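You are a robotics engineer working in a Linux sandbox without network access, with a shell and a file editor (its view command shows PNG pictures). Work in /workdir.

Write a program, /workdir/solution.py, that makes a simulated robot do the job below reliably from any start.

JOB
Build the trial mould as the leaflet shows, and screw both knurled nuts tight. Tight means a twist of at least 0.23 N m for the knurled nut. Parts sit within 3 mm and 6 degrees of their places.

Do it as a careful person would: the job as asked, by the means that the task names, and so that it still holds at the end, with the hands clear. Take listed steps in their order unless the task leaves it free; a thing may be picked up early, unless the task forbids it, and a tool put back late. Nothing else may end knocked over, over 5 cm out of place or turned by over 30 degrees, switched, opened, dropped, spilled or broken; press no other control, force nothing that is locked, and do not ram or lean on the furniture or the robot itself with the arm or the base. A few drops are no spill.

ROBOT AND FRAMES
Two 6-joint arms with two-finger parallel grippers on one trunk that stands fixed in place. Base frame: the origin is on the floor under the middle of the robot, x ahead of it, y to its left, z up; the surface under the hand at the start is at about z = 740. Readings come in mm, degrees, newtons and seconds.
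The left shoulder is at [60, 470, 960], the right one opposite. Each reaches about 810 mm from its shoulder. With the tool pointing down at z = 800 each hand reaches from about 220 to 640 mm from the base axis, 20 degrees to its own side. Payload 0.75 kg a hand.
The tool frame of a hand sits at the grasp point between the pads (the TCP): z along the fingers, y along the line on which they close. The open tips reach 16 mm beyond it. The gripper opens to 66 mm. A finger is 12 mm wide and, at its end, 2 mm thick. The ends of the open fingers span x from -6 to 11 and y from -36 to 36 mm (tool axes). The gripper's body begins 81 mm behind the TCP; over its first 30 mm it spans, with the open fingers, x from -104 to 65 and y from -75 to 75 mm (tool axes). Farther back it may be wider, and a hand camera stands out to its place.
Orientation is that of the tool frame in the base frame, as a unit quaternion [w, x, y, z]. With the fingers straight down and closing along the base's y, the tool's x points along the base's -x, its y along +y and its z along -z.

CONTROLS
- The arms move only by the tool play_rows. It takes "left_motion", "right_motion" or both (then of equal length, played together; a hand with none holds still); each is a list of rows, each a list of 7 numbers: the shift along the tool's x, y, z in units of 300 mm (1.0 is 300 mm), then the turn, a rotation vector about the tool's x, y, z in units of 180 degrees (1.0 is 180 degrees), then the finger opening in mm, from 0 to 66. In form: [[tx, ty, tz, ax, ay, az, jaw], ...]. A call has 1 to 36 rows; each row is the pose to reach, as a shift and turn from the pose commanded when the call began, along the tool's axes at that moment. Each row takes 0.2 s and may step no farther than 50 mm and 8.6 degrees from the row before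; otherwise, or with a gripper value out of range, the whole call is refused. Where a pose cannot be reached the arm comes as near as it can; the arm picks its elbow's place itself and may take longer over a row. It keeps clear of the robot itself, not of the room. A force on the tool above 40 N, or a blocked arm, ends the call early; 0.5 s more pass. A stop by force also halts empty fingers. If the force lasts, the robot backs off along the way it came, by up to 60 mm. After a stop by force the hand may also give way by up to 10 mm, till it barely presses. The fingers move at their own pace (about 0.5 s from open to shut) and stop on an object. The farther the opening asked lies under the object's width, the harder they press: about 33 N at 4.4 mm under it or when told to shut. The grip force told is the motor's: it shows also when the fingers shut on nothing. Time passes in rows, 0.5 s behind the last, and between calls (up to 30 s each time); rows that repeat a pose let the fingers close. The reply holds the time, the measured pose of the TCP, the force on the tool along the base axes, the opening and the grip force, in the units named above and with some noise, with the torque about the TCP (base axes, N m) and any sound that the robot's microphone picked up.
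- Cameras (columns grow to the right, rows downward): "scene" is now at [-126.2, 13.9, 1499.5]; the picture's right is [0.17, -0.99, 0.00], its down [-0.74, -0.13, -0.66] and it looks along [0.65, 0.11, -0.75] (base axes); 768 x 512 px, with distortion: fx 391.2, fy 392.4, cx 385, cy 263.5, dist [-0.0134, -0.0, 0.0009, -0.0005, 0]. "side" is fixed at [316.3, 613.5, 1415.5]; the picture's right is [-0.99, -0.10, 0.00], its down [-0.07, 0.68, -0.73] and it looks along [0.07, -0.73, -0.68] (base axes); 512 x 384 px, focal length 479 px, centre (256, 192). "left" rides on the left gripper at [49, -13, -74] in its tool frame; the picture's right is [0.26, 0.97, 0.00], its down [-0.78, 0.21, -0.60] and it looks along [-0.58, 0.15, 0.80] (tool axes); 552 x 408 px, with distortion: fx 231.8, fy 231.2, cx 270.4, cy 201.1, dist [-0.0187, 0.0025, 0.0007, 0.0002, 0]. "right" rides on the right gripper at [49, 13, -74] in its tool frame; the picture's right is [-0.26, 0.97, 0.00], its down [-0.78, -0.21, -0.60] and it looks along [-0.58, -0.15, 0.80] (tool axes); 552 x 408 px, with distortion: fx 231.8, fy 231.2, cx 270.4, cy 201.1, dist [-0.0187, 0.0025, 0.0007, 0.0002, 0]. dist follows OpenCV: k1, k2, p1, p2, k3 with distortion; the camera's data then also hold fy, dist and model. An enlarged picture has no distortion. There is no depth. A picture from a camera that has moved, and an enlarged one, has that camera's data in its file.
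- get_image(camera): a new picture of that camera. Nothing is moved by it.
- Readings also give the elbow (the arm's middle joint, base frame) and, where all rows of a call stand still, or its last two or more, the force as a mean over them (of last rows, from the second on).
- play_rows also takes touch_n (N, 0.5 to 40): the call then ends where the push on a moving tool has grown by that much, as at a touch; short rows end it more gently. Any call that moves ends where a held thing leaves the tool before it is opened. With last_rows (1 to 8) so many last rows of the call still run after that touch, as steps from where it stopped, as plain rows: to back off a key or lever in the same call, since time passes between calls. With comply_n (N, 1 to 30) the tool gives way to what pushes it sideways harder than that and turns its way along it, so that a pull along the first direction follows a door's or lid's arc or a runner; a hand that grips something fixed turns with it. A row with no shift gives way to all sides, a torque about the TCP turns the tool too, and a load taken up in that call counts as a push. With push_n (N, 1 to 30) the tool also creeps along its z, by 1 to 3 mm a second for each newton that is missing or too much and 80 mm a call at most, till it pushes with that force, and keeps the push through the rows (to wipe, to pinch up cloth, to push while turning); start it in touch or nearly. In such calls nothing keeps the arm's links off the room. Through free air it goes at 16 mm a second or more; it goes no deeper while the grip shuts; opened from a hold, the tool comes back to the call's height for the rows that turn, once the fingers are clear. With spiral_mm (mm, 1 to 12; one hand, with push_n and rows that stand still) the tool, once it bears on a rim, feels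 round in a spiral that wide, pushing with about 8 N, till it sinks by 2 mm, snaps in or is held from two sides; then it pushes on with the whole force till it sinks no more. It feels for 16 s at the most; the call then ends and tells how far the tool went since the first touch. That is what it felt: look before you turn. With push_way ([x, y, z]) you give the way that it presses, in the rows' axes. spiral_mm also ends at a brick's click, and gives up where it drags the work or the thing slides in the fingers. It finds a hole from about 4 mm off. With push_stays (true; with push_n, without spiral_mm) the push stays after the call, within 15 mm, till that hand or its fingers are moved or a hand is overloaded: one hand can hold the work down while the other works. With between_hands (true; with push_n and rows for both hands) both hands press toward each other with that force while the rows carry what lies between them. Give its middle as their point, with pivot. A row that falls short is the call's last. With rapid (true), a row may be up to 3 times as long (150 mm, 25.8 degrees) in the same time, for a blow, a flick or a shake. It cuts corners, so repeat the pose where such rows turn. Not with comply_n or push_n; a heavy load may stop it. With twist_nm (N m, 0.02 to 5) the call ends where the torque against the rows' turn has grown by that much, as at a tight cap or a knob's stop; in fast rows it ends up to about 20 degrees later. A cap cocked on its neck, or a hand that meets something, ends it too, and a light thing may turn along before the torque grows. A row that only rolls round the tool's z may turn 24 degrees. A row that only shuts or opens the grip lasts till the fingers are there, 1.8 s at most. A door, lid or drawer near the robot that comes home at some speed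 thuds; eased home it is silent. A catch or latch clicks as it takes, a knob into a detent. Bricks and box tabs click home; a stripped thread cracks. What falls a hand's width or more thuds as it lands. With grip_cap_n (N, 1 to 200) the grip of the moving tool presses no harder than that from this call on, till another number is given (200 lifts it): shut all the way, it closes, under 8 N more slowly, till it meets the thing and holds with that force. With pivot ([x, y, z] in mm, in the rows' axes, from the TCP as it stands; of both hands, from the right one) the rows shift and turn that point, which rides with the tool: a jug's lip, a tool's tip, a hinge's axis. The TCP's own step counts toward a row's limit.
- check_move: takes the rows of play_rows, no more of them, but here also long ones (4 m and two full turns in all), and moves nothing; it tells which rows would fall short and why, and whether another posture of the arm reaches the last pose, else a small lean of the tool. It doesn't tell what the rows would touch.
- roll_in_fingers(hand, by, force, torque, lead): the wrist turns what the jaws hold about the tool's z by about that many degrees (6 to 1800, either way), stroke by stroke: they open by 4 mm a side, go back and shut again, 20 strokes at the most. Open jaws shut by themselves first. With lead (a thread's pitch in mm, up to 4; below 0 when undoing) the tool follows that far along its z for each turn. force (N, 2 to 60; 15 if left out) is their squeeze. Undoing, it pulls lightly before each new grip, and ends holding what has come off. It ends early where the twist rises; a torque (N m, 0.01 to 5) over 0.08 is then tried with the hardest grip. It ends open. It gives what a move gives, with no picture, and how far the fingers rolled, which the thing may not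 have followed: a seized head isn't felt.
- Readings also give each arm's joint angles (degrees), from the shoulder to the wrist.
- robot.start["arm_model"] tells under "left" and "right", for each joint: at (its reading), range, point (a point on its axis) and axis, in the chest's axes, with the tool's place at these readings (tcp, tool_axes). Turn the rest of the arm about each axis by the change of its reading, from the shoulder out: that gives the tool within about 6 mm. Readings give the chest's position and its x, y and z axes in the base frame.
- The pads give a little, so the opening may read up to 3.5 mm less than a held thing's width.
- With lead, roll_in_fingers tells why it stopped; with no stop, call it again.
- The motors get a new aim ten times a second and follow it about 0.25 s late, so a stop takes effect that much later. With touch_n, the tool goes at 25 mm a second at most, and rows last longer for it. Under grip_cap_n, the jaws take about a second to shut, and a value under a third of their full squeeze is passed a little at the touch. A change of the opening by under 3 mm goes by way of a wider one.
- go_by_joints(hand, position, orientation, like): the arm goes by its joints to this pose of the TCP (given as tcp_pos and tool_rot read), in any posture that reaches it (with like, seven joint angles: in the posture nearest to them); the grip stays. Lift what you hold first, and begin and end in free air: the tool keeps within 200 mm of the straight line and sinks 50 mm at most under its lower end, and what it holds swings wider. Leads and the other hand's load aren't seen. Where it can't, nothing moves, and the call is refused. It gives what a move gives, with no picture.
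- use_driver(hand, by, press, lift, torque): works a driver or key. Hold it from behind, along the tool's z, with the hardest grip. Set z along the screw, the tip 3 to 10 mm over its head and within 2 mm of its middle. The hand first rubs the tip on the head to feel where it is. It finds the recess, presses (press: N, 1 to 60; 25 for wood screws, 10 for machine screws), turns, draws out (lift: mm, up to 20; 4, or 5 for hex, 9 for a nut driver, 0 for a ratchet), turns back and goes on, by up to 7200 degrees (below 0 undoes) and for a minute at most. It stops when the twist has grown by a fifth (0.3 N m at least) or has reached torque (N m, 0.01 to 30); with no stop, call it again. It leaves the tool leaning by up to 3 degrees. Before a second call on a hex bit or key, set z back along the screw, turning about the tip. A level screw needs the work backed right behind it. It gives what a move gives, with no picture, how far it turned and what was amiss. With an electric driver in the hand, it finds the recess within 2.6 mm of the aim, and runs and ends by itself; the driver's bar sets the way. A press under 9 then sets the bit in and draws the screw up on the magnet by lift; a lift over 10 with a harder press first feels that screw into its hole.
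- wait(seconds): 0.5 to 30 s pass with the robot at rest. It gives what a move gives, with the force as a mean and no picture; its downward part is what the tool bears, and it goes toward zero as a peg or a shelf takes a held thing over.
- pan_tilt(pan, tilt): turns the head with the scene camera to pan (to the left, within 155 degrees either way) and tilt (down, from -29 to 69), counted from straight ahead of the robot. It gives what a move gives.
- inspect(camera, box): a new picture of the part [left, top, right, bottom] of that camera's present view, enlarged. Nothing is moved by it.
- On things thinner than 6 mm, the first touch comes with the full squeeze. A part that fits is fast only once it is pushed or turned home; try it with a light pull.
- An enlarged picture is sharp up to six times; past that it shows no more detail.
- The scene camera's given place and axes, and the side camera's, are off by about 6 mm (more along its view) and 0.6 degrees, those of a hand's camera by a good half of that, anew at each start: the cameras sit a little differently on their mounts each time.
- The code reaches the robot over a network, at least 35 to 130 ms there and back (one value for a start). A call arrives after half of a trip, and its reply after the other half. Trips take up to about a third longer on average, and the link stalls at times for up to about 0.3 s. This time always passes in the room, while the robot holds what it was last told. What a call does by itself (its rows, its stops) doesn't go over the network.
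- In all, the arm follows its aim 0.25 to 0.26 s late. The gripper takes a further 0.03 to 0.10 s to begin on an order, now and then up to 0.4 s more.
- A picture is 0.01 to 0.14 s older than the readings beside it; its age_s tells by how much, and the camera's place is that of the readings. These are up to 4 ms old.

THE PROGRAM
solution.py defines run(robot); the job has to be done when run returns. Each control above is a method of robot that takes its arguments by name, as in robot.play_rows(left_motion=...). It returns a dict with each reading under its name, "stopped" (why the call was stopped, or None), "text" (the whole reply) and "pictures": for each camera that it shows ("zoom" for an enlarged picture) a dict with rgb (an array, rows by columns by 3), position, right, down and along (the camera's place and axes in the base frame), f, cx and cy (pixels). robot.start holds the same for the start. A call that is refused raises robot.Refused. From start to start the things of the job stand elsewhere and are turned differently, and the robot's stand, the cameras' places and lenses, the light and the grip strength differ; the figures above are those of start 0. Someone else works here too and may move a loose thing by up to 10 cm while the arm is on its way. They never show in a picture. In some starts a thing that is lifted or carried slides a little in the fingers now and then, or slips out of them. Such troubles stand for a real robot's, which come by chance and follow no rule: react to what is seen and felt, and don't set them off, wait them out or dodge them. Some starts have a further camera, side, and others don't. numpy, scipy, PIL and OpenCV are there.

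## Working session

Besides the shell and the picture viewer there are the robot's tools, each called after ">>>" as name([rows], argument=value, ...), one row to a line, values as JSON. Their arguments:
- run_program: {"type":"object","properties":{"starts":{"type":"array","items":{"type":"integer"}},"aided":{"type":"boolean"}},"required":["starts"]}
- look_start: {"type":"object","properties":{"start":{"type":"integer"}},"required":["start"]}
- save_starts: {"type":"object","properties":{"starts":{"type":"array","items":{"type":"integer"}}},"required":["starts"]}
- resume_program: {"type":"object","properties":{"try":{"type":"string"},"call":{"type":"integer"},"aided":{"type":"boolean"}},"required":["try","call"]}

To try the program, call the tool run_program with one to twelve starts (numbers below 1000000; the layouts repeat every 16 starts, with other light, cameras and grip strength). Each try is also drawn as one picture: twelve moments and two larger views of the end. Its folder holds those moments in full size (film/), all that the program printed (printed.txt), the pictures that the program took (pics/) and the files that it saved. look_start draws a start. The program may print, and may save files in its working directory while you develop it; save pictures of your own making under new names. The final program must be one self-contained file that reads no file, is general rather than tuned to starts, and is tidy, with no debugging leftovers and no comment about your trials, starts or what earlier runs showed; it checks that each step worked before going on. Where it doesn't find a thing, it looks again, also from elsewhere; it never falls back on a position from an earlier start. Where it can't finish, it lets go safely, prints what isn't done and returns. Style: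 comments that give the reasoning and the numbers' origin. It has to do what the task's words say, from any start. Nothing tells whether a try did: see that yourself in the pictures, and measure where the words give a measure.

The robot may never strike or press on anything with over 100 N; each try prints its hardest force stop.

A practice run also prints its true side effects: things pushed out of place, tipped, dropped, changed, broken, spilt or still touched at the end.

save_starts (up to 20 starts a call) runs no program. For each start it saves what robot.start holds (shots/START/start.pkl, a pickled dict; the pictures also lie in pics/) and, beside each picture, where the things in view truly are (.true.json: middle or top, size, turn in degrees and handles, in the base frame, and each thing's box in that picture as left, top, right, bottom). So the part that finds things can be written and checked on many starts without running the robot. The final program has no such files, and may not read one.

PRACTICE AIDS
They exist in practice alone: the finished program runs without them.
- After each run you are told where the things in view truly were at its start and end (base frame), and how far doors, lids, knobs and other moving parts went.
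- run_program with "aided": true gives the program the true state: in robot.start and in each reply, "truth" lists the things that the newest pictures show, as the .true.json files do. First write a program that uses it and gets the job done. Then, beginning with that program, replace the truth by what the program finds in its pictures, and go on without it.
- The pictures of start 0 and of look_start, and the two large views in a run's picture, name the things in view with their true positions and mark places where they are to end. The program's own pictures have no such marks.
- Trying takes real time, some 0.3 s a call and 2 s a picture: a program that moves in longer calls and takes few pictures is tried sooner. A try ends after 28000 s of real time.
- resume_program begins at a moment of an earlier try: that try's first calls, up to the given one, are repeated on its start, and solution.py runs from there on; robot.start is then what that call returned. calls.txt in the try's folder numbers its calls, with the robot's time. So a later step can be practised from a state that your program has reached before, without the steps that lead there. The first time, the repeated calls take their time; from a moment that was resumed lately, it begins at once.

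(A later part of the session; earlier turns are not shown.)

```bash
cd /workdir; cat src/30_view.py src/35_find.py
```

```text
# --------------------------------------------------------------------------
# Pictures, and fitting shapes to their edges
# --------------------------------------------------------------------------

class Body:
    """A shape at a pose. It hides what lies within margin mm behind it; just
    under zero lets a solid's own front edges, and those it touches, show."""

    def __init__(self, shape, pose, margin=-0.25):
        self.shape, self.pose, self.margin = shape, pose, margin

    @property
    def place(self):
        return self.pose[:3, 3]

    @property
    def middle(self):
        return apply(self.pose, self.shape.middle)


def told_pose(picture):
    """The camera's pose as the robot reports it (rounded, so made square)."""
    u, _, vt = np.linalg.svd(np.c_[picture["right"], picture["down"], picture["along"]])
    return frame(u @ vt, picture["position"])


class Lens:
    """A camera's pose and its mapping of points to pixels."""

    def __init__(self, picture, pose):
        self.pose = pose
        self.f = np.array([picture["f"], picture.get("fy", picture["f"])], float)
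        self.centre = np.array([picture["cx"], picture["cy"]], float) - PIXEL_MIDDLE
        self.dist = np.array(picture.get("dist", np.zeros(5)), float)
        self.size = np.array(picture["rgb"].shape[1::-1])

    @property
    def eye(self):
        return self.pose[:3, 3]

    def project(self, X):
        C = (np.asarray(X, float) - self.eye) @ self.pose[:3, :3]
        z = np.maximum(C[..., 2], 1e-3)
        # Far outside the picture the lens polynomial would fold back into it.
        x, y = np.clip(C[..., 0] / z, -2.5, 2.5), np.clip(C[..., 1] / z, -2.5, 2.5)
        k1, k2, p1, p2, k3 = self.dist
        r2 = x * x + y * y
        k = 1 + r2 * (k1 + r2 * (k2 + r2 * k3))
        xy = np.stack([x * k + 2 * p1 * x * y + p2 * (r2 + 2 * x * x),
                       y * k + p1 * (r2 + 2 * y * y) + 2 * p2 * x * y], -1)
        return xy * self.f + self.centre

    def inside(self, uv, border=2):
        return ((uv >= border) & (uv <= self.size - 1 - border)).all(-1)

    def scale(self, X):
        """Pixels per mm at the points X."""
        return self.f[0] / np.maximum((X - self.eye) @ self.pose[:3, 2], 1.0)


PIXEL_MIDDLE = 0.5


class View(Lens):
    """A picture with its camera."""

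    WAYS = 8                # directions of edges that are told apart
    FAINT = 2.0             # grey levels per pixel that count as half an edge

    def __init__(self, picture, pose):
        super().__init__(picture, pose)
        self.rgb = picture["rgb"]
        self.smooth = cv2.GaussianBlur(self.rgb.astype(np.float32), (0, 0), 0.8)
        self._maps = {}

    def colours(self, uv):
        uv = np.asarray(uv, np.float32)
        flat = uv.reshape(-1, 2)
        # remap takes no more than 32767 rows or columns.
        rows = np.resize(flat, (len(flat) // 1000 + 1, 1000, 2))
        got = cv2.remap(self.smooth, rows, None, cv2.INTER_LINEAR,
                        borderMode=cv2.BORDER_REPLICATE)
        return got.reshape(-1, 3)[:len(flat)].reshape(uv.shape[:-1] + (3,))

    def edge_maps(self, slack):
        """For each direction, how surely an edge runs within slack pixels."""
        if slack not in self._maps:
            if slack == 0:
                gx = cv2.Sobel(self.smooth, cv2.CV_32F, 1, 0) / 8
                gy = cv2.Sobel(self.smooth, cv2.CV_32F, 0, 1) / 8
                xx, xy, yy = (gx * gx).mean(2), (gx * gy).mean(2), (gy * gy).mean(2)
                across = [np.sqrt(np.maximum(
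                    xx * np.cos(a) ** 2 + xy * np.sin(2 * a) + yy * np.sin(a) ** 2, 0))
                    for a in np.arange(self.WAYS, dtype=np.float32) * np.pi / self.WAYS]
                maps = [np.maximum(across[i] - 1.5 * across[i - self.WAYS // 2], 0) ** 2
                        for i in range(self.WAYS)]
                maps = [m / (m + self.FAINT ** 2) for m in maps]
            else:
                disc = cv2.getStructuringElement(cv2.MORPH_ELLIPSE, (2 * slack + 1,) * 2)
                maps = [cv2.GaussianBlur(cv2.dilate(m, disc), (0, 0), 0.6 * slack)
                        for m in self.edge_maps(0)]
            self._maps[slack] = np.array(maps)
        return self._maps[slack]

    def edge_score(self, uv, normals, slack):
        """How surely there are edges at uv that run across these normals."""
        way = np.rint(np.arctan2(normals[..., 1], normals[..., 0])
                      * self.WAYS / np.pi).astype(int) % self.WAYS
        at = np.clip(np.rint(uv).astype(int), 0, self.size - 1)
        return self.edge_maps(slack)[way, at[..., 1], at[..., 0]]

    def edges_near(self, uv, normals, reach):
        """Offsets along the normals, and strengths from 0 to 1, of the four
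        clearest edges within reach pixels of each point."""
        steps = np.arange(-reach - 2, reach + 2.5, 1.0)
        along = np.c_[-normals[:, 1], normals[:, 0]]
        line = uv[:, None] + steps[:, None] * normals[:, None]
        profile = sum(self.colours(line + s * along[:, None]) for s in (-1.2, 0, 1.2)) / 3
        slope = np.sqrt(((profile[:, 2:] - profile[:, :-2]) ** 2).mean(2)) / 2
        a, b, c = slope[:, :-2], slope[:, 1:-1], slope[:, 2:]
        peak = np.where((b >= a) & (b > c), b, 0)
        where = steps[2:-2] + np.clip((c - a) / (2 * (2 * b - a - c) + 1e-6), -0.5, 0.5)
        best = np.argsort(-peak, 1)[:, :4]
        peak = np.take_along_axis(peak, best, 1)
        # Sharpening leaves faint echoes beside a strong edge.
        sure = peak ** 2 / (peak ** 2 + self.FAINT ** 2 + (0.25 * peak[:, :1]) ** 2)
        return np.take_along_axis(where, best, 1), sure


def hidden_by(bodies, X, eye):
    """Which of the points X are hidden from eye by any of the bodies."""
    hidden = np.zeros(len(X), bool)
    if len(X):
        rays, lengths = unit(X - eye), norm(X - eye)
        for body in bodies:
            to = body.middle - eye
            ahead = np.clip(rays @ to, 0, lengths)
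            near = norm(to - ahead[:, None] * rays) < body.shape.radius + body.margin + 1
            near &= ~hidden
            if near.any():
                back = inv(body.pose)
                hidden[near] = body.shape.hides(apply(back, X[near]), apply(back, eye),
                                                body.margin)
    return hidden


class Trace:
    """The edges of a body that a view should show, about 3 pixels apart."""

    def __init__(self, view, body, others):
        self.view, self.body = view, body
        P, T = body.shape.edges(apply(inv(body.pose), view.eye))
        X = apply(body.pose, P)
        uv = view.project(X)
        length = norm(view.project(apply(body.pose, P + Shape.SPACING * T)) - uv)
        length = np.minimum(length, 3.0) * view.inside(uv, 4)
        keep = np.diff(np.floor(np.cumsum(length) / 3.0), prepend=0) > 0
        solid = Body(body.shape, body.pose)
        keep[keep] = ~hidden_by([solid] + [b for b in others if b is not body],
                                X[keep], view.eye)
        self.P, self.T = P[keep], T[keep]

    def __len__(self):
        return len(self.P)

    def pixels(self):
        """The samples' places in space and in the picture, and their normals."""
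        X = apply(self.body.pose, self.P)
        uv = self.view.project(X)
        t = unit(self.view.project(apply(self.body.pose, self.P + 0.1 * self.T)) - uv)
        return X, uv, np.c_[t[:, 1], -t[:, 0]]

    def motion(self, about):
        """Pixels moved per mm and per radian of the body's motion: N x 2 x 6."""
        X, uv, _ = self.pixels()
        J = np.stack([(self.view.project(X + 0.05 * e) - uv) / 0.05 for e in np.eye(3)], -1)
        return np.concatenate([J, np.cross((X - about)[:, None], J)], -1)

    def agreement(self):
        """For each sample, how surely the picture has an edge there."""
        if not len(self):
            return np.zeros(0)
        X, uv, normals = self.pixels()
        # A pixel's blur, and 0.3 mm for the chamfers that the shapes leave out.
        slack = np.hypot(0.9, 0.3 * self.view.scale(X))[:, None]
        where, sure = self.view.edges_near(uv, normals, int(2 * slack.max()) + 1)
        return (sure * np.exp(-0.5 * (where / slack) ** 4)).max(1)


def agreement(views, bodies, others):
    """The share of the bodies' edges that the views show, and their number."""
    found = np.concatenate([[]] + [Trace(v, b, others).agreement()
                                   for v in views for b in bodies])
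    return (found.mean() if len(found) else 0.0), len(found)


class Free:
    """Bodies and views that a fit may move as one. spread is how far off they
    may be: three shifts (mm) and three turns (degrees) about a point, along
    the given axes; or a covariance of these, in mm and radians."""

    def __init__(self, members, about, spread, axes=np.eye(3)):
        self.members, self.about = members, np.array(about, float)
        if np.ndim(spread) == 2:
            self.basis = np.linalg.cholesky(spread)
        else:
            self.basis = np.kron(np.eye(2), axes) * np.r_[spread[:3], np.radians(spread[3:])]
        self.moved = np.zeros(6)        # in units of the spread

    def sign(self, trace):
        return (any(m is trace.body for m in self.members)
                - any(m is trace.view for m in self.members))

    def move(self, by):
        self.moved += by
        step = self.basis @ by
        for member in self.members:
            member.pose = nudged(member.pose, step, self.about)
        self.about = self.about + step[:3]


def coarse_fit(traces, free, slack, tries=3000):
    """Moves free to where most edges agree, out of many poses drawn from
    within twice its spread; slack is the finest step, in pixels."""
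    traces = [t for t in traces if len(t)]
    stride = max(1, sum(map(len, traces)) // 400)
    parts = []
    for t in traces:
        _, uv, normals = t.pixels()
        J = free.sign(t) * t.motion(free.about) @ free.basis
        parts.append((t.view, uv[::stride], normals[::stride], J[::stride]))
    if not parts:
        return
    travel = np.sqrt(np.mean(np.concatenate([J for *_, J in parts]) ** 2, (0, 1)) * 2).max()
    random = np.random.default_rng(0)
    best, width = np.zeros((1, 6)), 2.0
    # Each round keeps the best few, and looks closer around them.
    while True:
        loose = max(slack, min(int(width * travel / 8), 8))
        poses = best[np.arange(tries) % len(best)] + random.uniform(-width, width, (tries, 6))
        poses[:len(best)] = best
        score = sum(view.edge_score(uv + np.einsum("nik,tk->tni", J, poses), normals,
                                    loose).sum(1) for view, uv, normals, J in parts)
        score = score / sum(len(uv) for _, uv, *_ in parts) - 0.002 * (poses ** 2).sum(1)
        best = poses[np.argsort(-score)[:12]]
        if width * travel < 3 * slack:
            break
        width /= 2.5
    free.move(best[0])


def fine_fit(pairs, frees, others, slack=1.5):
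    """Least squares on the edges of the (view, body) pairs, which lie within
    about slack mm of their places. Returns the spread that is left, as a
    covariance in units of the frees' own."""
    unknowns = 6 * len(frees)
    weight = np.eye(unknowns)
    for mm in (slack, slack / 2, slack / 4, 0.2):
        traces = [t for t in (Trace(v, b, others) for v, b in pairs) if len(t)]
        if not traces:
            break
        rows, wheres, sures, widths, noises = [], [], [], [], []
        for t in traces:
            X, uv, normals = t.pixels()
            scale = t.view.scale(X)
            width = np.hypot(0.7, mm * scale)
            where, sure = t.view.edges_near(uv, normals, int(2.5 * np.median(width)) + 2)
            J = np.zeros((len(t), unknowns))
            for i, free in enumerate(frees):
                if free.sign(t):
                    J[:, 6 * i:6 * i + 6] = free.sign(t) * np.einsum(
                        "ni,nik->nk", normals, t.motion(free.about)) @ free.basis
            rows.append(J), wheres.append(where), sures.append(sure), widths.append(width)
            # Neighbouring samples err alike, so each counts as a coarse one.
            noises.append(np.hypot(1.0, 0.4 * scale))
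        J, where, sure = np.vstack(rows), np.vstack(wheres), np.vstack(sures)
        width, noise = np.concatenate(widths)[:, None], np.concatenate(noises)
        moved = np.concatenate([f.moved for f in frees])
        step = np.zeros(unknowns)
        for _ in range(8):
            # Each edge found pulls by its chance of being the true one.
            chance = sure * np.exp(-0.5 * ((where - (J @ step)[:, None]) / width) ** 2)
            total = chance.sum(1) + 1e-9
            aim = (chance * where).sum(1) / total
            w = total / (total + 0.3) / noise ** 2
            weight = (J.T * w) @ J + np.eye(unknowns)
            step = np.linalg.solve(weight, (J.T * w) @ aim - moved)
        for i, free in enumerate(frees):
            free.move(step[6 * i:6 * i + 6])
    return np.linalg.inv(weight)


# --------------------------------------------------------------------------
# Finding the parts in the head's picture of the bench
# --------------------------------------------------------------------------

class Part(Body):
    """A thing on the bench. doubt is how far off its place may be (mm)."""

    def __init__(self, kind, pose):
        super().__init__(SHAPES[kind], pose)
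        self.kind, self.name = kind, KINDS[kind].name
        self.doubt = 1.0

    def sliding(self, doubt=None):
        """The freedom of a thing that rests on something level."""
        mm = self.doubt if doubt is None else doubt
        is_round = KINDS[self.kind].period == 0 and lean_of(self.pose) % 180 < 1
        degrees = 0 if is_round else np.degrees(mm / self.shape.radius)
        return Free([self], self.middle, np.array([mm, mm, 0, 0, 0, degrees]))


def joined(left, right):
    """One picture from two overlapping enlargements of a camera's view."""
    k = left["f"] / right["f"]
    dx, dy = left["cx"] - k * right["cx"], left["cy"] - k * right["cy"]
    rows, columns = left["rgb"].shape[:2]
    shift = np.array([[k, 0, dx], [0, k, dy]]) + [0, 0, (k - 1) * PIXEL_MIDDLE]
    rgb = cv2.warpAffine(right["rgb"], shift, (int(dx + k * columns), rows),
                         flags=cv2.INTER_CUBIC, borderMode=cv2.BORDER_REPLICATE)
    # Blended, so that the seam makes no edge.
    share = np.clip((columns - 2 - np.arange(columns)) / (columns - dx - 4), 0, 1)[:, None]
    rgb[:, :columns] = share * left["rgb"] + (1 - share) * rgb[:, :columns]
    return dict(left, rgb=rgb)


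def disc(radius):
    return cv2.getStructuringElement(cv2.MORPH_ELLIPSE, (2 * int(radius) + 1,) * 2)


def silhouette(view, bodies, grow=0):
    mask = np.zeros(view.size[::-1], np.uint8)
    for body in bodies:
        for corners in body.shape.solids:
            uv = np.rint(view.project(apply(body.pose, corners))).astype(np.int32)
            cv2.fillConvexPoly(mask, cv2.convexHull(uv), 1)
    return (cv2.dilate(mask, disc(grow)) if grow else mask) > 0


class Overview(View):
    """The whole bench, about a pixel to the millimetre."""

    def __init__(self, picture, pose):
        super().__init__(picture, pose)
        middle = self.project([(x, y, TABLE) for x in range(370, 600, 4)
                               for y in range(-200, 200, 4)])
        u, v = np.rint(middle[self.inside(middle)]).astype(int).T
        # The table's colour is the commonest one there; the median, taken anew
        # over the nearer half of the samples, closes in on it.
        logs = np.log(self.smooth + 3)
        r, g, b = logs.transpose(2, 0, 1)
        tint = np.dstack([logs.mean(2), r - g, g - b])
        table = np.median(tint[v, u], 0)
        for _ in range(3):
            off = norm((tint[v, u] - table) * [0.1, 1, 1])
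            table = np.median(tint[v, u][off <= np.median(off)], 0)
        self.tint = tint - table
        # Bare table has that tint, shadows included, and no edge runs across it.
        soft = cv2.GaussianBlur(self.tint, (0, 0), 1.2)
        slope = np.hypot(*np.gradient(self.tint[..., 0]))
        even = ((norm(soft[..., 1:]) < 0.03) & (np.abs(soft[..., 0] + 0.15) < 0.4)
                & (slope < 0.035)).astype(np.uint8)
        _, labels = cv2.connectedComponents(cv2.erode(even, disc(1)), connectivity=4)
        counts = np.bincount(labels[v, u], minlength=labels.max() + 1)
        bare = (counts > 0.1 * counts[1:].max())[labels] & (labels > 0)
        self.bare = cv2.dilate(bare.astype(np.uint8), disc(3)) > 0
        self.plain = cv2.dilate(even, disc(2)) > 0
        self.bench = np.zeros_like(even)
        cv2.fillConvexPoly(self.bench, cv2.convexHull(cv2.findNonZero(bare.astype(np.uint8))), 1)

    def on_level(self, uv, z):
        ray = self.pose[:3, :3] @ np.r_[(uv - self.centre) / self.f, 1]
        return self.eye + ray * (z - self.eye[2]) / ray[2]

    def likeness(self, kind):
        mean, spread = KINDS[kind].colour.astype(np.float32)
        return np.exp(-0.5 * (((self.tint - mean) / spread) ** 4).sum(2))

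    def spots(self, kind, likeness, known, count):
        """Places of this kind's colour that have bare table around them."""
        size = SHAPES[kind].high - SHAPES[kind].low
        taken = silhouette(self, known, 3)
        new, width = likeness * ~taken * self.bench, size[:2].min()
        score = (cv2.GaussianBlur(new, (0, 0), 0.3 * width)
                 - cv2.blur(new, (int(3 * size[:2].max()),) * 2))
        around = cv2.blur((self.plain | taken).astype(np.float32), (int(size[0] + 50),) * 2)
        score *= np.clip(around / 0.55, 0, 1) ** 2
        for _ in range(count):
            _, best, _, uv = cv2.minMaxLoc(score)
            if best > 0.08:
                yield self.on_level(np.array(uv), TABLE + min(size[2], 20) / 2)
            cv2.circle(score, uv, int(0.35 * size[:2].sum()), 0, -1)

    def best_near(self, kind, spot, rest):
        """The part in this attitude, shifted and turned to where its edges fit."""
        shape = SHAPES[kind]
        period = KINDS[kind].period if lean_of(rest) % 180 < 1 else 360
        reach = 6 + 0.35 * shape.radius
        steps = np.arange(-reach, reach, max(1.5, reach / 14))
        shifts = np.array(list(itertools.product(steps, steps, [0])))
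        found = []
        for yaw in np.arange(0, max(period, 1), min(15, np.degrees(5 / shape.radius))):
            part = Part(kind, upright(spot[0], spot[1], TABLE, yaw) @ rest)
            trace = Trace(self, part, [])
            if len(trace) > 10:
                _, uv, normals = (a[::len(trace) // 120 + 1] for a in trace.pixels())
                moved = self.project(part.middle + shifts) - self.project(part.middle)
                score = self.edge_score(uv + moved[:, None], normals,
                                        1 + int(shape.radius > 30)).mean(1)
                part.pose = shifted(part.pose, shifts[score.argmax()])
                found.append((score.max(), part))
        return [part for _, part in sorted(found, key=lambda f: -f[0])[:2]]

    def merit(self, part, known, likeness):
        """From 0 to 1: edges where they should be, its colour inside them, and
        table or other parts around them."""
        edges, _ = agreement([self], [part], known)
        inside, taken = silhouette(self, [part]), silhouette(self, known, 4)
        band = silhouette(self, [part], 12) & ~silhouette(self, [part], 5)
        own = inside & ~taken
        if own.sum() < 0.4 * inside.sum() + 1:
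            return 0.0
        colour = min(1, likeness[own].mean() / 0.5)
        apart = 1 - likeness[band & ~taken].sum() / band.sum()
        return edges * colour * apart * min(1, (self.plain | taken)[band].mean() / 0.6)

    def find(self, kind, known, rests=(np.eye(4),), spots=8):
        """The best part of this kind that isn't known yet, and its merit."""
        likeness, best = self.likeness(kind), (0.0, None)
        for spot in self.spots(kind, likeness, known, spots):
            for rest in rests:
                for part in self.best_near(kind, spot, rest):
                    fine_fit([(self, part)], [part.sliding(3)], known, 2.0)
                    best = max(best, (self.merit(part, known, likeness), part),
                               key=lambda b: b[0])
            if best[0] > 0.62:
                break
        return best
```

```bash
cd /workdir; cat src/40_kin.py src/42_hand.py src/50_arm.py; cat dev/build.py dev/common.py
```

```text
# --------------------------------------------------------------------------
# The arms' geometry, worked out from robot.start["arm_model"]. Joint angles
# are in degrees and counted as on the right arm: swing, shoulder, elbow,
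# forearm roll, wrist, tool roll.
# --------------------------------------------------------------------------

UPPER_ARM, FOREARM, HAND = 305.87, 299.98, 199.75
ELBOW_STRAIGHT = 11.22
TOOL_IN_LINK = np.array([[0, 0, 1], [0, 1, 0], [-1, 0, 0]], float)
DOWN = np.diag([-1.0, 1.0, -1.0])       # the tool upright, closing along y


def forward(shoulder, q):
    """The tool's pose at these joint angles."""
    swing = turn(2, q[0])
    upper = swing @ turn(1, q[1] - 90 + ELBOW_STRAIGHT)
    fore = swing @ turn(1, q[1] + q[2] - 90)
    link = fore @ turn(0, q[3]) @ turn(1, q[4]) @ turn(0, q[5])
    return frame(link @ TOOL_IN_LINK, shoulder + UPPER_ARM * upper[:, 0]
                 + FOREARM * fore[:, 0] + HAND * link[:, 0])


def stretch(shoulder, T):
    """How far the wrist is from the shoulder; 606 mm is a straight arm."""
    return norm(T[:3, 3] - HAND * T[:3, 2] - shoulder)


def inverse(shoulder, T):
    """The joint angles, elbow up, that come nearest to a pose of the tool."""
    x, y, z = T[:3, 3] - HAND * T[:3, 2] - shoulder
    bend = np.arccos(np.clip((x * x + y * y + z * z - UPPER_ARM ** 2 - FOREARM ** 2)
                             / (2 * UPPER_ARM * FOREARM), -1, 1))
    rise = np.arctan2(z, np.hypot(x, y)) + np.arctan2(
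        FOREARM * np.sin(bend), UPPER_ARM + FOREARM * np.cos(bend))
    swing = np.arctan2(y, x)
    fore = turn(2, np.degrees(swing)) @ turn(1, np.degrees(bend - rise))
    M = fore.T @ T[:3, :3] @ TOOL_IN_LINK.T
    q = np.degrees([swing, -rise, bend, np.arctan2(M[1, 0], -M[2, 0]),
                    np.arccos(np.clip(M[0, 0], -1, 1)), np.arctan2(M[0, 1], M[0, 2])])
    return q + [0, 90 - ELBOW_STRAIGHT, ELBOW_STRAIGHT, 0, 0, 0]


def jacobian(shoulder, q):
    """The tool's shift (mm) and turn (radians) per degree of each joint."""
    T = forward(shoulder, q)
    return np.stack([gap(T, forward(shoulder, q + 0.01 * e)) / 0.01 for e in np.eye(6)], 1)


# The gripper in its tool frame, measured in the cameras' pictures; a finger's y
# counts from its pad. The pads' middle lies 2.5 mm off the TCP along x.
TIP, PAD_X = 16.5, 2.5
WEDGE = np.vstack([rectangle(-17, 15.3, 4, 20.9, -24.8), rectangle(-2.7, 7.9, 0, 0.2, TIP)])
FINGER = [np.vstack([rectangle(-17, 15.3, 1, 21, -24.8), rectangle(-3.5, 8.5, 0, 2, TIP)]),
          np.vstack([rectangle(-25, 22, 2, 27, -45), rectangle(-17, 17, 1, 22, -24.8)]),
          box(-25, 22, 2, 27, -81, -45)]
OUTLINES = {s: Shape([WEDGE * (1, s, 1)]) for s in BOTH}
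FINGERS = {s: Shape([block * (1, s, 1) for block in FINGER]) for s in BOTH}
PALM = Shape([box(-23, 23, -75, 75, -111, -81),          # the fingers' rail
              box(23, 66, -28, 28, -100, -70),           # the camera
              box(-104, -23, -32, 32, -145, -97),        # the housing opposite
              box(-40, 35, -38, 38, -HAND - 30, -111)])
FOREARM_TUBE = Shape([], [(0, 0, [(38, 0), (38, FOREARM)])])


def gripper(tool, opening, margin=1.5):
    return [Body(PALM, tool, margin)] + [
        Body(FINGERS[s], tool @ upright(0, s * opening / 2, 0), margin) for s in BOTH]


class Calibration:
    """Where a tool truly is, given where it is read.

    The difference is taken as a Gaussian process: an offset of each joint, part
    fixed and part changing slowly with posture, and a rigid offset between the
    robot's frame and that of the head's pictures. Every look of the hand's
    camera at known parts adds a sample.
    """

    FIXED = np.array([0.4, 0.6, 0.6, 0.6, 0.8, 0.6])        # degrees per joint
    CHANGING = np.array([0.1, 0.15, 0.2, 0.2, 0.3, 0.2])
    OVER = np.array([40.0, 30, 30, 40, 30, 120])            # degrees of posture
    SCATTER = np.r_[0.3, 0.3, 0.3, np.radians([0.12, 0.12, 0.12])]

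    def __init__(self, shoulder):
        self.shoulder = shoulder
        self.samples, self.offsets, self.noises = [], [], []
        self.weights = np.zeros((0, 0))

    def describe(self, read):
        q = inverse(self.shoulder, read)
        rigid = np.eye(6)
        rigid[:3, 3:] = np.cross(np.eye(3), read[:3, 3] - (480, 0, TABLE)).T
        return q, jacobian(self.shoulder, q), rigid * np.r_[7, 7, 4, np.radians([0.5] * 3)]

    def kernel(self, a, b):
        near = np.exp(-0.5 * (((a[0] - b[0]) / self.OVER) ** 2).sum())
        return (a[1] * (self.FIXED ** 2 + near * self.CHANGING ** 2)) @ b[1].T + a[2] @ b[2].T

    def add(self, read, true, covariance):
        self.samples.append(self.describe(read))
        self.offsets.append(gap(read, true))
        self.noises.append(covariance + np.diag(self.SCATTER ** 2))
        K = np.block([[self.kernel(a, b) for b in self.samples] for a in self.samples])
        self.weights = np.linalg.inv(K + block_diag(*self.noises))

    def offset(self, read):
        """The expected offset at this reading, and its covariance."""
        here = self.describe(read)
        k = np.hstack([np.zeros((6, 0))] + [self.kernel(here, s) for s in self.samples])
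        gain = k @ self.weights
        return (gain @ np.ravel(self.offsets),
                self.kernel(here, here) - gain @ k.T + np.diag(self.SCATTER ** 2))

    def true(self, read):
        return nudged(read, self.offset(read)[0], read[:3, 3])

    def reading(self, true):
        """The reading at which the tool is truly at this pose."""
        read = true
        for _ in range(2):
            read = nudged(true, -self.offset(read)[0], true[:3, 3])
        return read


# --------------------------------------------------------------------------
# Moving an arm
# --------------------------------------------------------------------------

class Trouble(Exception):
    """A step didn't work out; the text says what was seen."""


class Joints:
    """Brings an arm's readings to given poses.

    A soft joint rests at its command plus a sag, and lags by a band of
    friction against the way it last moved. Both change with posture and load,
    so a small Kalman filter per joint keeps learning them, and every command
    is corrected by them.
    """

    def __init__(self, robot, hand):
        self.robot, self.hand = robot, hand
        self.side = 1 if hand == "left" else -1
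        self.shoulder = (np.array(robot.start["arm_model"][hand]["point"][1])
                         + robot.start["chest position"])
        self.jaw = 66.0
        # Sag and band in degrees, measured at a reach of 500 mm.
        self.lag = np.array([[0, 1.1, 0.4, 0, 0.1, 0], [0.4, 0.75, 0.3, 0.1, 0.1, 0.35]]).T
        self.doubt = np.array([np.diag([s, b]) ** 2 for s, b in zip(
            [0.1, 0.5, 0.5, 0.2, 0.3, 0.1], [0.15, 0.25, 0.15, 0.1, 0.1, 0.15])])
        self.take(robot.start)
        self.command = self.read        # near enough until the first resync
        self.in_step = False

    def take(self, reply):
        w, x, y, z = reply[self.hand + "_tool_rot"]
        self.read = frame(Rotation.from_quat([x, y, z, w]).as_matrix(),
                          reply[self.hand + "_tcp_pos"])
        self.q = inverse(self.shoulder, self.read)
        self.width = reply[self.hand + "_gripper_width"]
        self.force = np.array(reply[self.hand + "_ft_force"])
        self.reply = reply

    def resync(self):
        """Rows count from the commanded pose, which is unknown after a stop;
        a move by joints to where the arm is, in free air, sets it anew."""
        T = forward(self.shoulder, self.q - self.lag[:, 0])
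        x, y, z, w = Rotation.from_matrix(T[:3, :3]).as_quat()
        try:
            self.take(self.robot.go_by_joints(hand=self.hand, position=T[:3, 3].tolist(),
                                              orientation=[w, x, y, z]))
            self.command, self.in_step = T, True
        except self.robot.Refused:
            pass

    def send(self, commands, jaws=None, **options):
        """Plays joint commands as rows. Returns why the robot stopped, if so."""
        jaws = np.full(len(commands), self.jaw) if jaws is None else jaws
        rows, last = [], self.command
        for q, jaw in zip(commands, jaws):
            T = forward(self.shoulder, q)
            step = gap(last, T)
            # A row may step 50 mm and 8.6 degrees.
            n = int(max(norm(step[:3]) / 48, np.degrees(norm(step[3:])) / 8.3)) + 1
            rows += [(nudged(last, step * k / n, last[:3, 3]), jaw) for k in range(1, n + 1)]
            last = T
        for first in range(0, len(rows), 36):
            batch, back = rows[first:first + 36], inv(self.command)
            motion = [np.r_[(back @ T)[:3, 3] / 300, rotvec((back @ T)[:3, :3]) / np.pi,
                            jaw].tolist() for T, jaw in batch]
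            self.take(self.robot.play_rows(**{self.hand + "_motion": motion}, **options))
            self.command, self.jaw = batch[-1][0], batch[-1][1]
            if self.reply["stopped"]:
                self.command = forward(self.shoulder, self.q - self.lag[:, 0])
                self.in_step = False
                return self.reply["stopped"]
        return None

    def follow(self, path, free=True, **options):
        """Leads the readings along a path of joint angles. In free air the
        miss at its end tells about sag and band."""
        path = np.array(path)
        # Less than this is within the scatter of a move, about 0.3 mm.
        least = np.array([0.03, 0.04, 0.06, 0.06, 0.08, 0.2])
        way, at, commands = np.zeros(6), self.q.copy(), []
        for k, q in enumerate(path):
            ahead = path[min(k + 1, len(path) - 1)] - at
            way = np.where(np.abs(ahead) > least, np.sign(ahead), way)
            at = np.where(np.abs(q - at) > least, q, at)
            commands.append(q - self.lag[:, 0] + way * self.lag[:, 1])
        before = self.q
        stopped = self.send(commands, **options)
        self.unsettle(0.02 + 0.002 * norm(forward(self.shoulder, before)[:3, 3]
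                                          - self.read[:3, 3]))
        if free and not stopped:
            for j in np.flatnonzero(way):
                h, P = np.array([1, -way[j]]), self.doubt[j]
                gain = P @ h / (h @ P @ h + [0.05, 0.09, 0.15, 0.08, 0.12, 0.12][j] ** 2)
                self.lag[j] += gain * np.clip(self.q[j] - path[-1, j], -2, 2)
                self.lag[j, 1] = np.clip(self.lag[j, 1], 0, 2.5)
                self.doubt[j] = P - np.outer(gain, h @ P)
        return stopped

    def unsettle(self, degrees):
        """Posture or load have changed, so the sag may have by about this."""
        sag = degrees * np.array([0.2, 1, 1, 0.5, 0.6, 0.2])
        self.doubt[:, 0, 0] += sag ** 2
        self.doubt[:, 1, 1] += (degrees * np.array([0.2, 0.4, 0.3, 0.1, 0.1, 0.1])) ** 2

    def line(self, T, step, start=None):
        """Joint angles along the straight line to T, step mm apart."""
        start = self.read if start is None else start
        d = gap(start, T)
        n = int(max(norm(d[:3]) / step, np.degrees(norm(d[3:])) / min(8, step))) + 1
        return [inverse(self.shoulder, nudged(start, d * k / n, start[:3, 3]))
                for k in range(1, n + 1)]
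import sys,glob,os
# usage: build.py [upto] [extra files]
upto=sys.argv[1] if len(sys.argv)>1 else '99'
s=''.join(open(f).read() for f in sorted(glob.glob('/workdir/src/*.py')) if os.path.basename(f)[:2]<=upto)
for f in sys.argv[2:]: s+='\n\n'+open(f).read()
open('/workdir/solution.py','w').write(s)
import sys, os, json, glob, pickle, time
import numpy as np, cv2
np.set_printoptions(precision=2,suppress=True,linewidth=200)
sys.path.insert(0,'/workdir/dev')
from mont import mont
def load_src(upto='99'):
    g={}
    for f in sorted(glob.glob('/workdir/src/*.py')):
        if os.path.basename(f)[:2]<=upto: exec(compile(open(f).read(),f,'exec'),g)
    return g
def load_pic(path):
    d=json.load(open(path[:-4]+'.json'))
    d={k:(np.array(v) if isinstance(v,list) else v) for k,v in d.items()}
    d['rgb']=cv2.imread(path)[:,:,::-1].copy(); return d
KIND={'mould base plate':'base','ejector plate':'ejector','core plate':'core','cavity plate':'cavity','riser block':'riser','return spring':'spring','copper insert':'insert','guide bush':'bush','sprue bush':'sprue','locating ring':'ring','knurled nut':'nut'}
D6=np.array([1,1,1,57.2958,57.2958,57.2958])
def use(ns,upto='99'):
    g=load_src(upto); ns.update({k:v for k,v in g.items() if k[:2]!='__'}); return g
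```

```bash
cd /workdir; cat dev/t_find.py dev/truth.py dev/draw.py dev/mont.py dev/t_cal.py; cat /tmp/e.py; cat dev/exp_base.py; ls runs; ls runs/012_start12
```

```text
import sys; sys.path.insert(0,'/workdir/dev')
from common import *
from truth import *
g=use(globals()); from draw import draw
ims=[]
for d in sys.argv[1:]:
    o=pickle.load(open(d+'/out.pkl','rb')); t0=time.time()
    p=joined(*o['tiles']); v=Overview(p,told_pose(p)); known=[]; B=truth_bodies(g,o['truth']); s=''
    for k,K in KINDS.items():
        for i in range(K.count):
            m,part=v.find(k,known)
            if part is None: s+=f' {k}:NONE'; continue
            known.append(part)
            e=min([norm(b.place-part.place) for b in B if b.kind==k],default=0)
            s+=f' {k[:3]}:{m:.2f}'+('!!%d'%e if e>22 else '')
    t1=time.time()
    s+='\n    next'+''.join(f' {k[:3]}:{v.find(k,known)[0]:.2f}' for k in KINDS)
    print(d[-7:],'%.1fs'%(t1-t0),s)
    im=draw(g,v,known,known,1); im[v.bare,0]=200; ims.append(im)
mont(ims[:6],2,'/tmp/a.png',0.7)
import sys; sys.path.insert(0,'/workdir/dev')
from common import *
def truth_bodies(g,truth):
    out=[]
    for t in truth:
        if t['name'] in KIND:
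            b=g['Body'](g['SHAPES'][KIND[t['name']]],g['upright'](t['centre'][0],t['centre'][1],740 if t['foot_top_z'][0]<742 else t['foot_top_z'][0],t['yaw'])); b.kind=KIND[t['name']]; out.append(b)
    return out
import numpy as np, cv2
def draw(g,view,bodies,others,k=2,crop=None,gamma=0.8):
    im=(255*(view.rgb[:,:,::-1]/255.)**gamma).astype(np.uint8)
    im=cv2.resize(im,None,fx=k,fy=k,interpolation=cv2.INTER_CUBIC)
    allp=[]
    for b in bodies:
        t=g['Trace'](view,b,others)
        if not len(t): continue
        _,uv,_=t.pixels(); a=t.agreement(); allp.append(uv)
        for (u,v),s in zip((uv+0.5)*k-0.5,a):
            cv2.circle(im,(int(round(u)),int(round(v))),1 if k>1 else 0,(0,255,0) if s>0.5 else (255,0,255),-1)
    if crop and allp:
        P=np.vstack(allp)*k; c=(P.min(0)+P.max(0))/2; h=max((P.max(0)-P.min(0)).max()/2+15*k,20)
        M=np.array([[crop/2/h,0,-(c[0]-h)*crop/2/h],[0,crop/2/h,-(c[1]-h)*crop/2/h]])
        im=cv2.warpAffine(im,M,(crop,crop),flags=cv2.INTER_LINEAR)
    return im
import sys, numpy as np, cv2
def mont(files,cols,out,scale=1.0,labels=True):
    ims=[cv2.imread(f) if isinstance(f,str) else f for f in files]
    h=max(i.shape[0] for i in ims); w=max(i.shape[1] for i in ims)
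    rows=(len(ims)+cols-1)//cols
    M=np.zeros((rows*h,cols*w,3),np.uint8)
    for k,i in enumerate(ims):
        M[(k//cols)*h:(k//cols)*h+i.shape[0],(k%cols)*w:(k%cols)*w+i.shape[1]]=i
        if labels and isinstance(files[k],str): cv2.putText(M,files[k].split('/')[-1][:-4],((k%cols)*w+4,(k//cols)*h+int(16/scale)),0,0.5/scale,(0,255,255),max(1,int(1/scale)))
    if scale!=1: M=cv2.resize(M,None,fx=scale,fy=scale,interpolation=cv2.INTER_AREA)
    cv2.imwrite(out,M)
if __name__=='__main__':
    mont(sys.argv[3:],int(sys.argv[1]),'/tmp/a.png',float(sys.argv[2]))
import sys; sys.path.insert(0,'/workdir/dev')
from common import *
from truth import *
g=use(globals()); from draw import draw
ims=[]; out={}
for s in range(12):
    o=pickle.load(open(f'runs/011_start{s}/out.pkl','rb'))
    p=joined(*o['tiles']); v=Overview(p,told_pose(p)); known=[]
    for k,K in KINDS.items():
        for i in range(K.count): known.append(v.find(k,known)[1])
    # camera: turn about the bench middle keeps the parts' images in place
    f=Free([v],v.eye,np.array([6,6,8,.5,.5,.5])); 
    for it in range(2): C=fine_fit([(v,b) for b in known],[f]+[b.sliding(15) for b in known],known,1.0)
    B=truth_bodies(g,o['truth']); P=np.array([min(known,key=lambda q:norm(q.place-b.place)).place[:2] for b in B]); Q=np.array([b.place[:2] for b in B])
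    A=np.linalg.lstsq(np.c_[Q-Q.mean(0),np.ones(len(Q))],P-Q,rcond=None)[0]
    print(s,'cam',f.moved*[6,6,8,.5,.5,.5],'affine%',100*A[:2].ravel(),A[2],'res',(P-Q-np.c_[Q-Q.mean(0),np.ones(len(Q))]@A).std(0))
    for hand in('left','right'):
        H=[h for h in o['hand'] if h[0]==hand]; sh=np.array([60,470*(1 if hand=='left' else -1),960.]); cal=Calibration(sh)
        M=inv(H[0][1])@told_pose(H[0][3]); w=View(H[0][3],M); pairs=[(w,Body(OUTLINES[s],upright(0,s*H[0][2]/2,0))) for s in BOTH]
        fr=Free([w],w.eye,np.array([3.5,3.5,3.5,.3,.3,.3])); coarse_fit([Trace(a,b,[]) for a,b in pairs],fr,1,1000); fine_fit(pairs,[fr],[]); M=w.pose
        for k,(_,read,width,pic) in enumerate(H):
            e,cov=cal.offset(read); T=cal.true(read); w=View(pic,T@M); hb=gripper(T,width)[1:]
            fr=Free([w]+hb,T[:3,3],cov); t0=time.time()
            coarse_fit([Trace(w,b,known+hb) for b in known],fr,1,1500); t1=time.time()
            seen=[b for b in known if len(Trace(w,b,known+hb))>10]
            C=fine_fit([(w,b) for b in seen],[fr]+[b.sliding(.6) for b in seen],known+hb)
            T2=w.pose@inv(M); c=fr.basis@C[:6,:6]@fr.basis.T; cal.add(read,T2,c)
            print('   ',hand[0],k,gap(read,T2)*D6,'innov',gap(T,T2)*D6,'ag %.2f %d'%agreement([w],seen,known+hb),'%.1f %.1f'%(t1-t0,time.time()-t1)) if s<4 else 0
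            out.setdefault((s,hand),[]).append((read,T2,c,agreement([w],seen,known+hb)[0]))
            if s==1: ims.append(draw(g,w,seen,known+hb,1))
pickle.dump(out,open('/tmp/cal.pkl','wb'))
mont(ims,4,'/tmp/a.png',0.85)
import pickle
np.set_printoptions(precision=2,suppress=True,linewidth=200)
D6=np.array([1,1,1,57.3,57.3,57.3])
SAG=np.array([0,1.25,0.6,0,0,0]); BAND=np.array([0.3,0.8,0.4,0.1,0.1,0.38])
LOG=[]
_send=Joints.send
def send(self,*a,**k):
    r=_send(self,*a,**k)
    if self.in_step: LOG.append((self.hand,inverse(self.shoulder,self.command),self.q,jacobian(self.shoulder,self.q),self.force,np.array(self.reply[self.hand+'_wrist_torque'])))
    return r
Joints.send=send
def run(robot):
    arms=[Joints(robot,h) for h in('left','right')]
    out={}
    for a in arms:
        a.lag=np.c_[SAG,BAND]
        T=frame(DOWN,[260,a.side*520,1060]); q=inverse(a.shoulder,T)
        a.follow(np.linspace(a.q,q,8)[1:],free=False); a.resync()
    r=robot.pan_tilt(pan=0,tilt=50)
    r=robot.get_image(camera='scene'); out['truth']=r['truth']; out['full']=r['pictures']['scene']
    L=Lens(out['full'],told_pose(out['full']))
    out['tiles']=[]
    for s in(1,-1):
        uv=L.project(np.array([[x,s*y,z] for x,z in((230,740),(720,790),(660,860)) for y in(-45,470)]))
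        lo,hi=uv.min(0),uv.max(0); c=(lo+hi)/2; h=max((hi-lo)[0]/3,(hi-lo)[1]/2)*np.array([1.5,1])
        out['tiles'].append(robot.inspect(camera='scene',box=[int(v) for v in np.r_[c-h,c+h]])['pictures']['zoom'])
    out['hand']=[]
    for a in arms:
        def at(r,az,z,yaw=0,tilt=0):
            az=-a.side*az
            return frame(turn(2,az)@turn(1,-tilt)@turn(2,yaw)@DOWN,[60+r*np.cos(np.radians(az)),a.side*470+r*np.sin(np.radians(az)),z])
        for k,(T,jaw) in enumerate([(at(480,45,880),66),(at(530,50,880,a.side*90),40),(at(530,45,880,-a.side*90),14),(at(660,45,900,0,30),66)]):
            a.jaw=jaw
            qT=inverse(a.shoulder,T)
            a.follow(np.linspace(a.q,inverse(a.shoulder,shifted(T,[0,0,30])),12)[1:],free=False)
            e=[]; trim=np.zeros(6)
            for i in range(3):
                top=inverse(a.shoulder,shifted(T,[0,0,14]))+[0.3,0,0,0,0,0.5]
                down=[inverse(a.shoulder,shifted(T,[0,0,z]))+np.array([0.3,0,0,0,0,0.5])*max(z-6,0)/8 for z in (11,8,6,4,2,0)]
                way=np.sign(qT-top)*np.minimum(1,np.abs(qT-top)/0.3)
                cmds=[top-SAG-way*BAND*1.2+trim]*2+[q-SAG+way*BAND+trim for q in down]
                a.send(cmds); e.append(gap(T,a.read)[:3]); trim-=(a.q-qT)*(1 if i==0 else 0.6)
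            p=robot.get_image(camera=a.hand)['pictures'][a.hand]
            out['hand'].append((a.hand,a.read,a.width,p))
            if k==0: out['zoom',a.hand]=robot.inspect(camera=a.hand,box=[160,100,380,264])['pictures']['zoom']
            a.send([inverse(a.shoulder,shifted(T,[0,0,-z]))-SAG+way*BAND+trim for z in(2,4,6)]); e.append(gap(shifted(T,[0,0,-6]),a.read)[:3])
            out.setdefault('err',[]).append((a.hand,k,T,np.array(e)))
        T=frame(DOWN,[260,a.side*520,1060]); a.follow(a.line(shifted(a.read,[0,0,60]),30),free=False); a.follow(np.linspace(a.q,inverse(a.shoulder,T),10)[1:],free=False)
    rng=np.random.default_rng(0)
    for a in arms:
        q=inverse(a.shoulder,frame(DOWN,[400,a.side*200,930])); a.follow(np.linspace(a.q,q,10)[1:],free=False)
        for i in range(14):
            c=q+rng.choice([-1,1],6)*np.array([1,1.5,1.5,2,2,3]); a.send([c,c,c]); q=c
        T=frame(DOWN,[260,a.side*520,1060]); a.follow(np.linspace(a.q,inverse(a.shoulder,T),10)[1:],free=False)
    out['log']=LOG
    pickle.dump(out,open('out.pkl','wb'))
import numpy as np, pickle, time
from scipy.spatial.transform import Rotation as Rot
from PIL import Image
np.set_printoptions(precision=2,suppress=True,linewidth=200)
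def proj(p,X):
    d=np.array(X)-p['position']; z=d@p['along']
    return np.array([p['cx']+p['f']*(d@p['right'])/z, p['cy']+p['f']*(d@p['down'])/z])
def q2R(q): return Rot.from_quat([q[1],q[2],q[3],q[0]]).as_matrix()
def R2q(R):
    q=Rot.from_matrix(R).as_quat(); return [float(q[3]),float(q[0]),float(q[1]),float(q[2])]
DOWN=np.diag([-1.,1,-1])
def Rz(a): return Rot.from_euler('z',a,degrees=True).as_matrix()
def Ry(a): return Rot.from_euler('y',a,degrees=True).as_matrix()
def Rx(a): return Rot.from_euler('x',a,degrees=True).as_matrix()
LOG=[]
class A:
    def __init__(s,robot,h): s.r=robot; s.h=h; s.jaw=66; s.last=robot.start
    def joints(s,p,R,**k):
        s.last=s.r.go_by_joints(hand=s.h,position=[float(x) for x in p],orientation=R2q(R),**k); s.p=np.array(p,float); s.R=R.copy(); return s.last
    def rows(s,poses,**k):
        rows=[list(s.R.T@(np.array(p)-s.p)/300)+list(Rot.from_matrix(s.R.T@R).as_rotvec()/np.pi)+[s.jaw] for p,R in poses]
        s.last=s.r.play_rows(**{s.h+'_motion':[[float(x) for x in r] for r in rows]},**k)
        s.p=np.array(poses[-1][0],float); s.R=poses[-1][1]; return s.last
    def move(s,p,R=None,step=30,hold=0,**k):
        R=s.R if R is None else R; p=np.array(p,float)
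        rv=Rot.from_matrix(s.R.T@R).as_rotvec()
        n=int(max(1,np.ceil(np.linalg.norm(p-s.p)/step),np.ceil(np.degrees(np.linalg.norm(rv))/8)))
        return s.rows([(s.p+(p-s.p)*i/n,s.R@Rot.from_rotvec(rv*i/n).as_matrix()) for i in range(1,n+1)]+[(p,R)]*hold,**k)
    def pos(s): return np.array(s.last[s.h+'_tcp_pos'])
    def rot(s): return q2R(s.last[s.h+'_tool_rot'])
    def err(s): return np.r_[s.pos()-s.p, np.degrees(Rot.from_matrix(s.rot()@s.R.T).as_rotvec())]
def strip(r): return {k:v for k,v in r.items() if k not in('pictures',)}
002_start0
003_start0
004_start0
005_start0
006_start0
007_start0
008_start0
009_start0
010_start1
010_start5
010_start6
011_start0
011_start1
011_start10
011_start11
011_start2
011_start3
011_start4
011_start5
011_start6
011_start7
011_start8
011_start9
012_start12
012_start13
012_start14
012_start15
calls.txt
film
film.png
out.pkl
pics
printed.txt
solution.py
```

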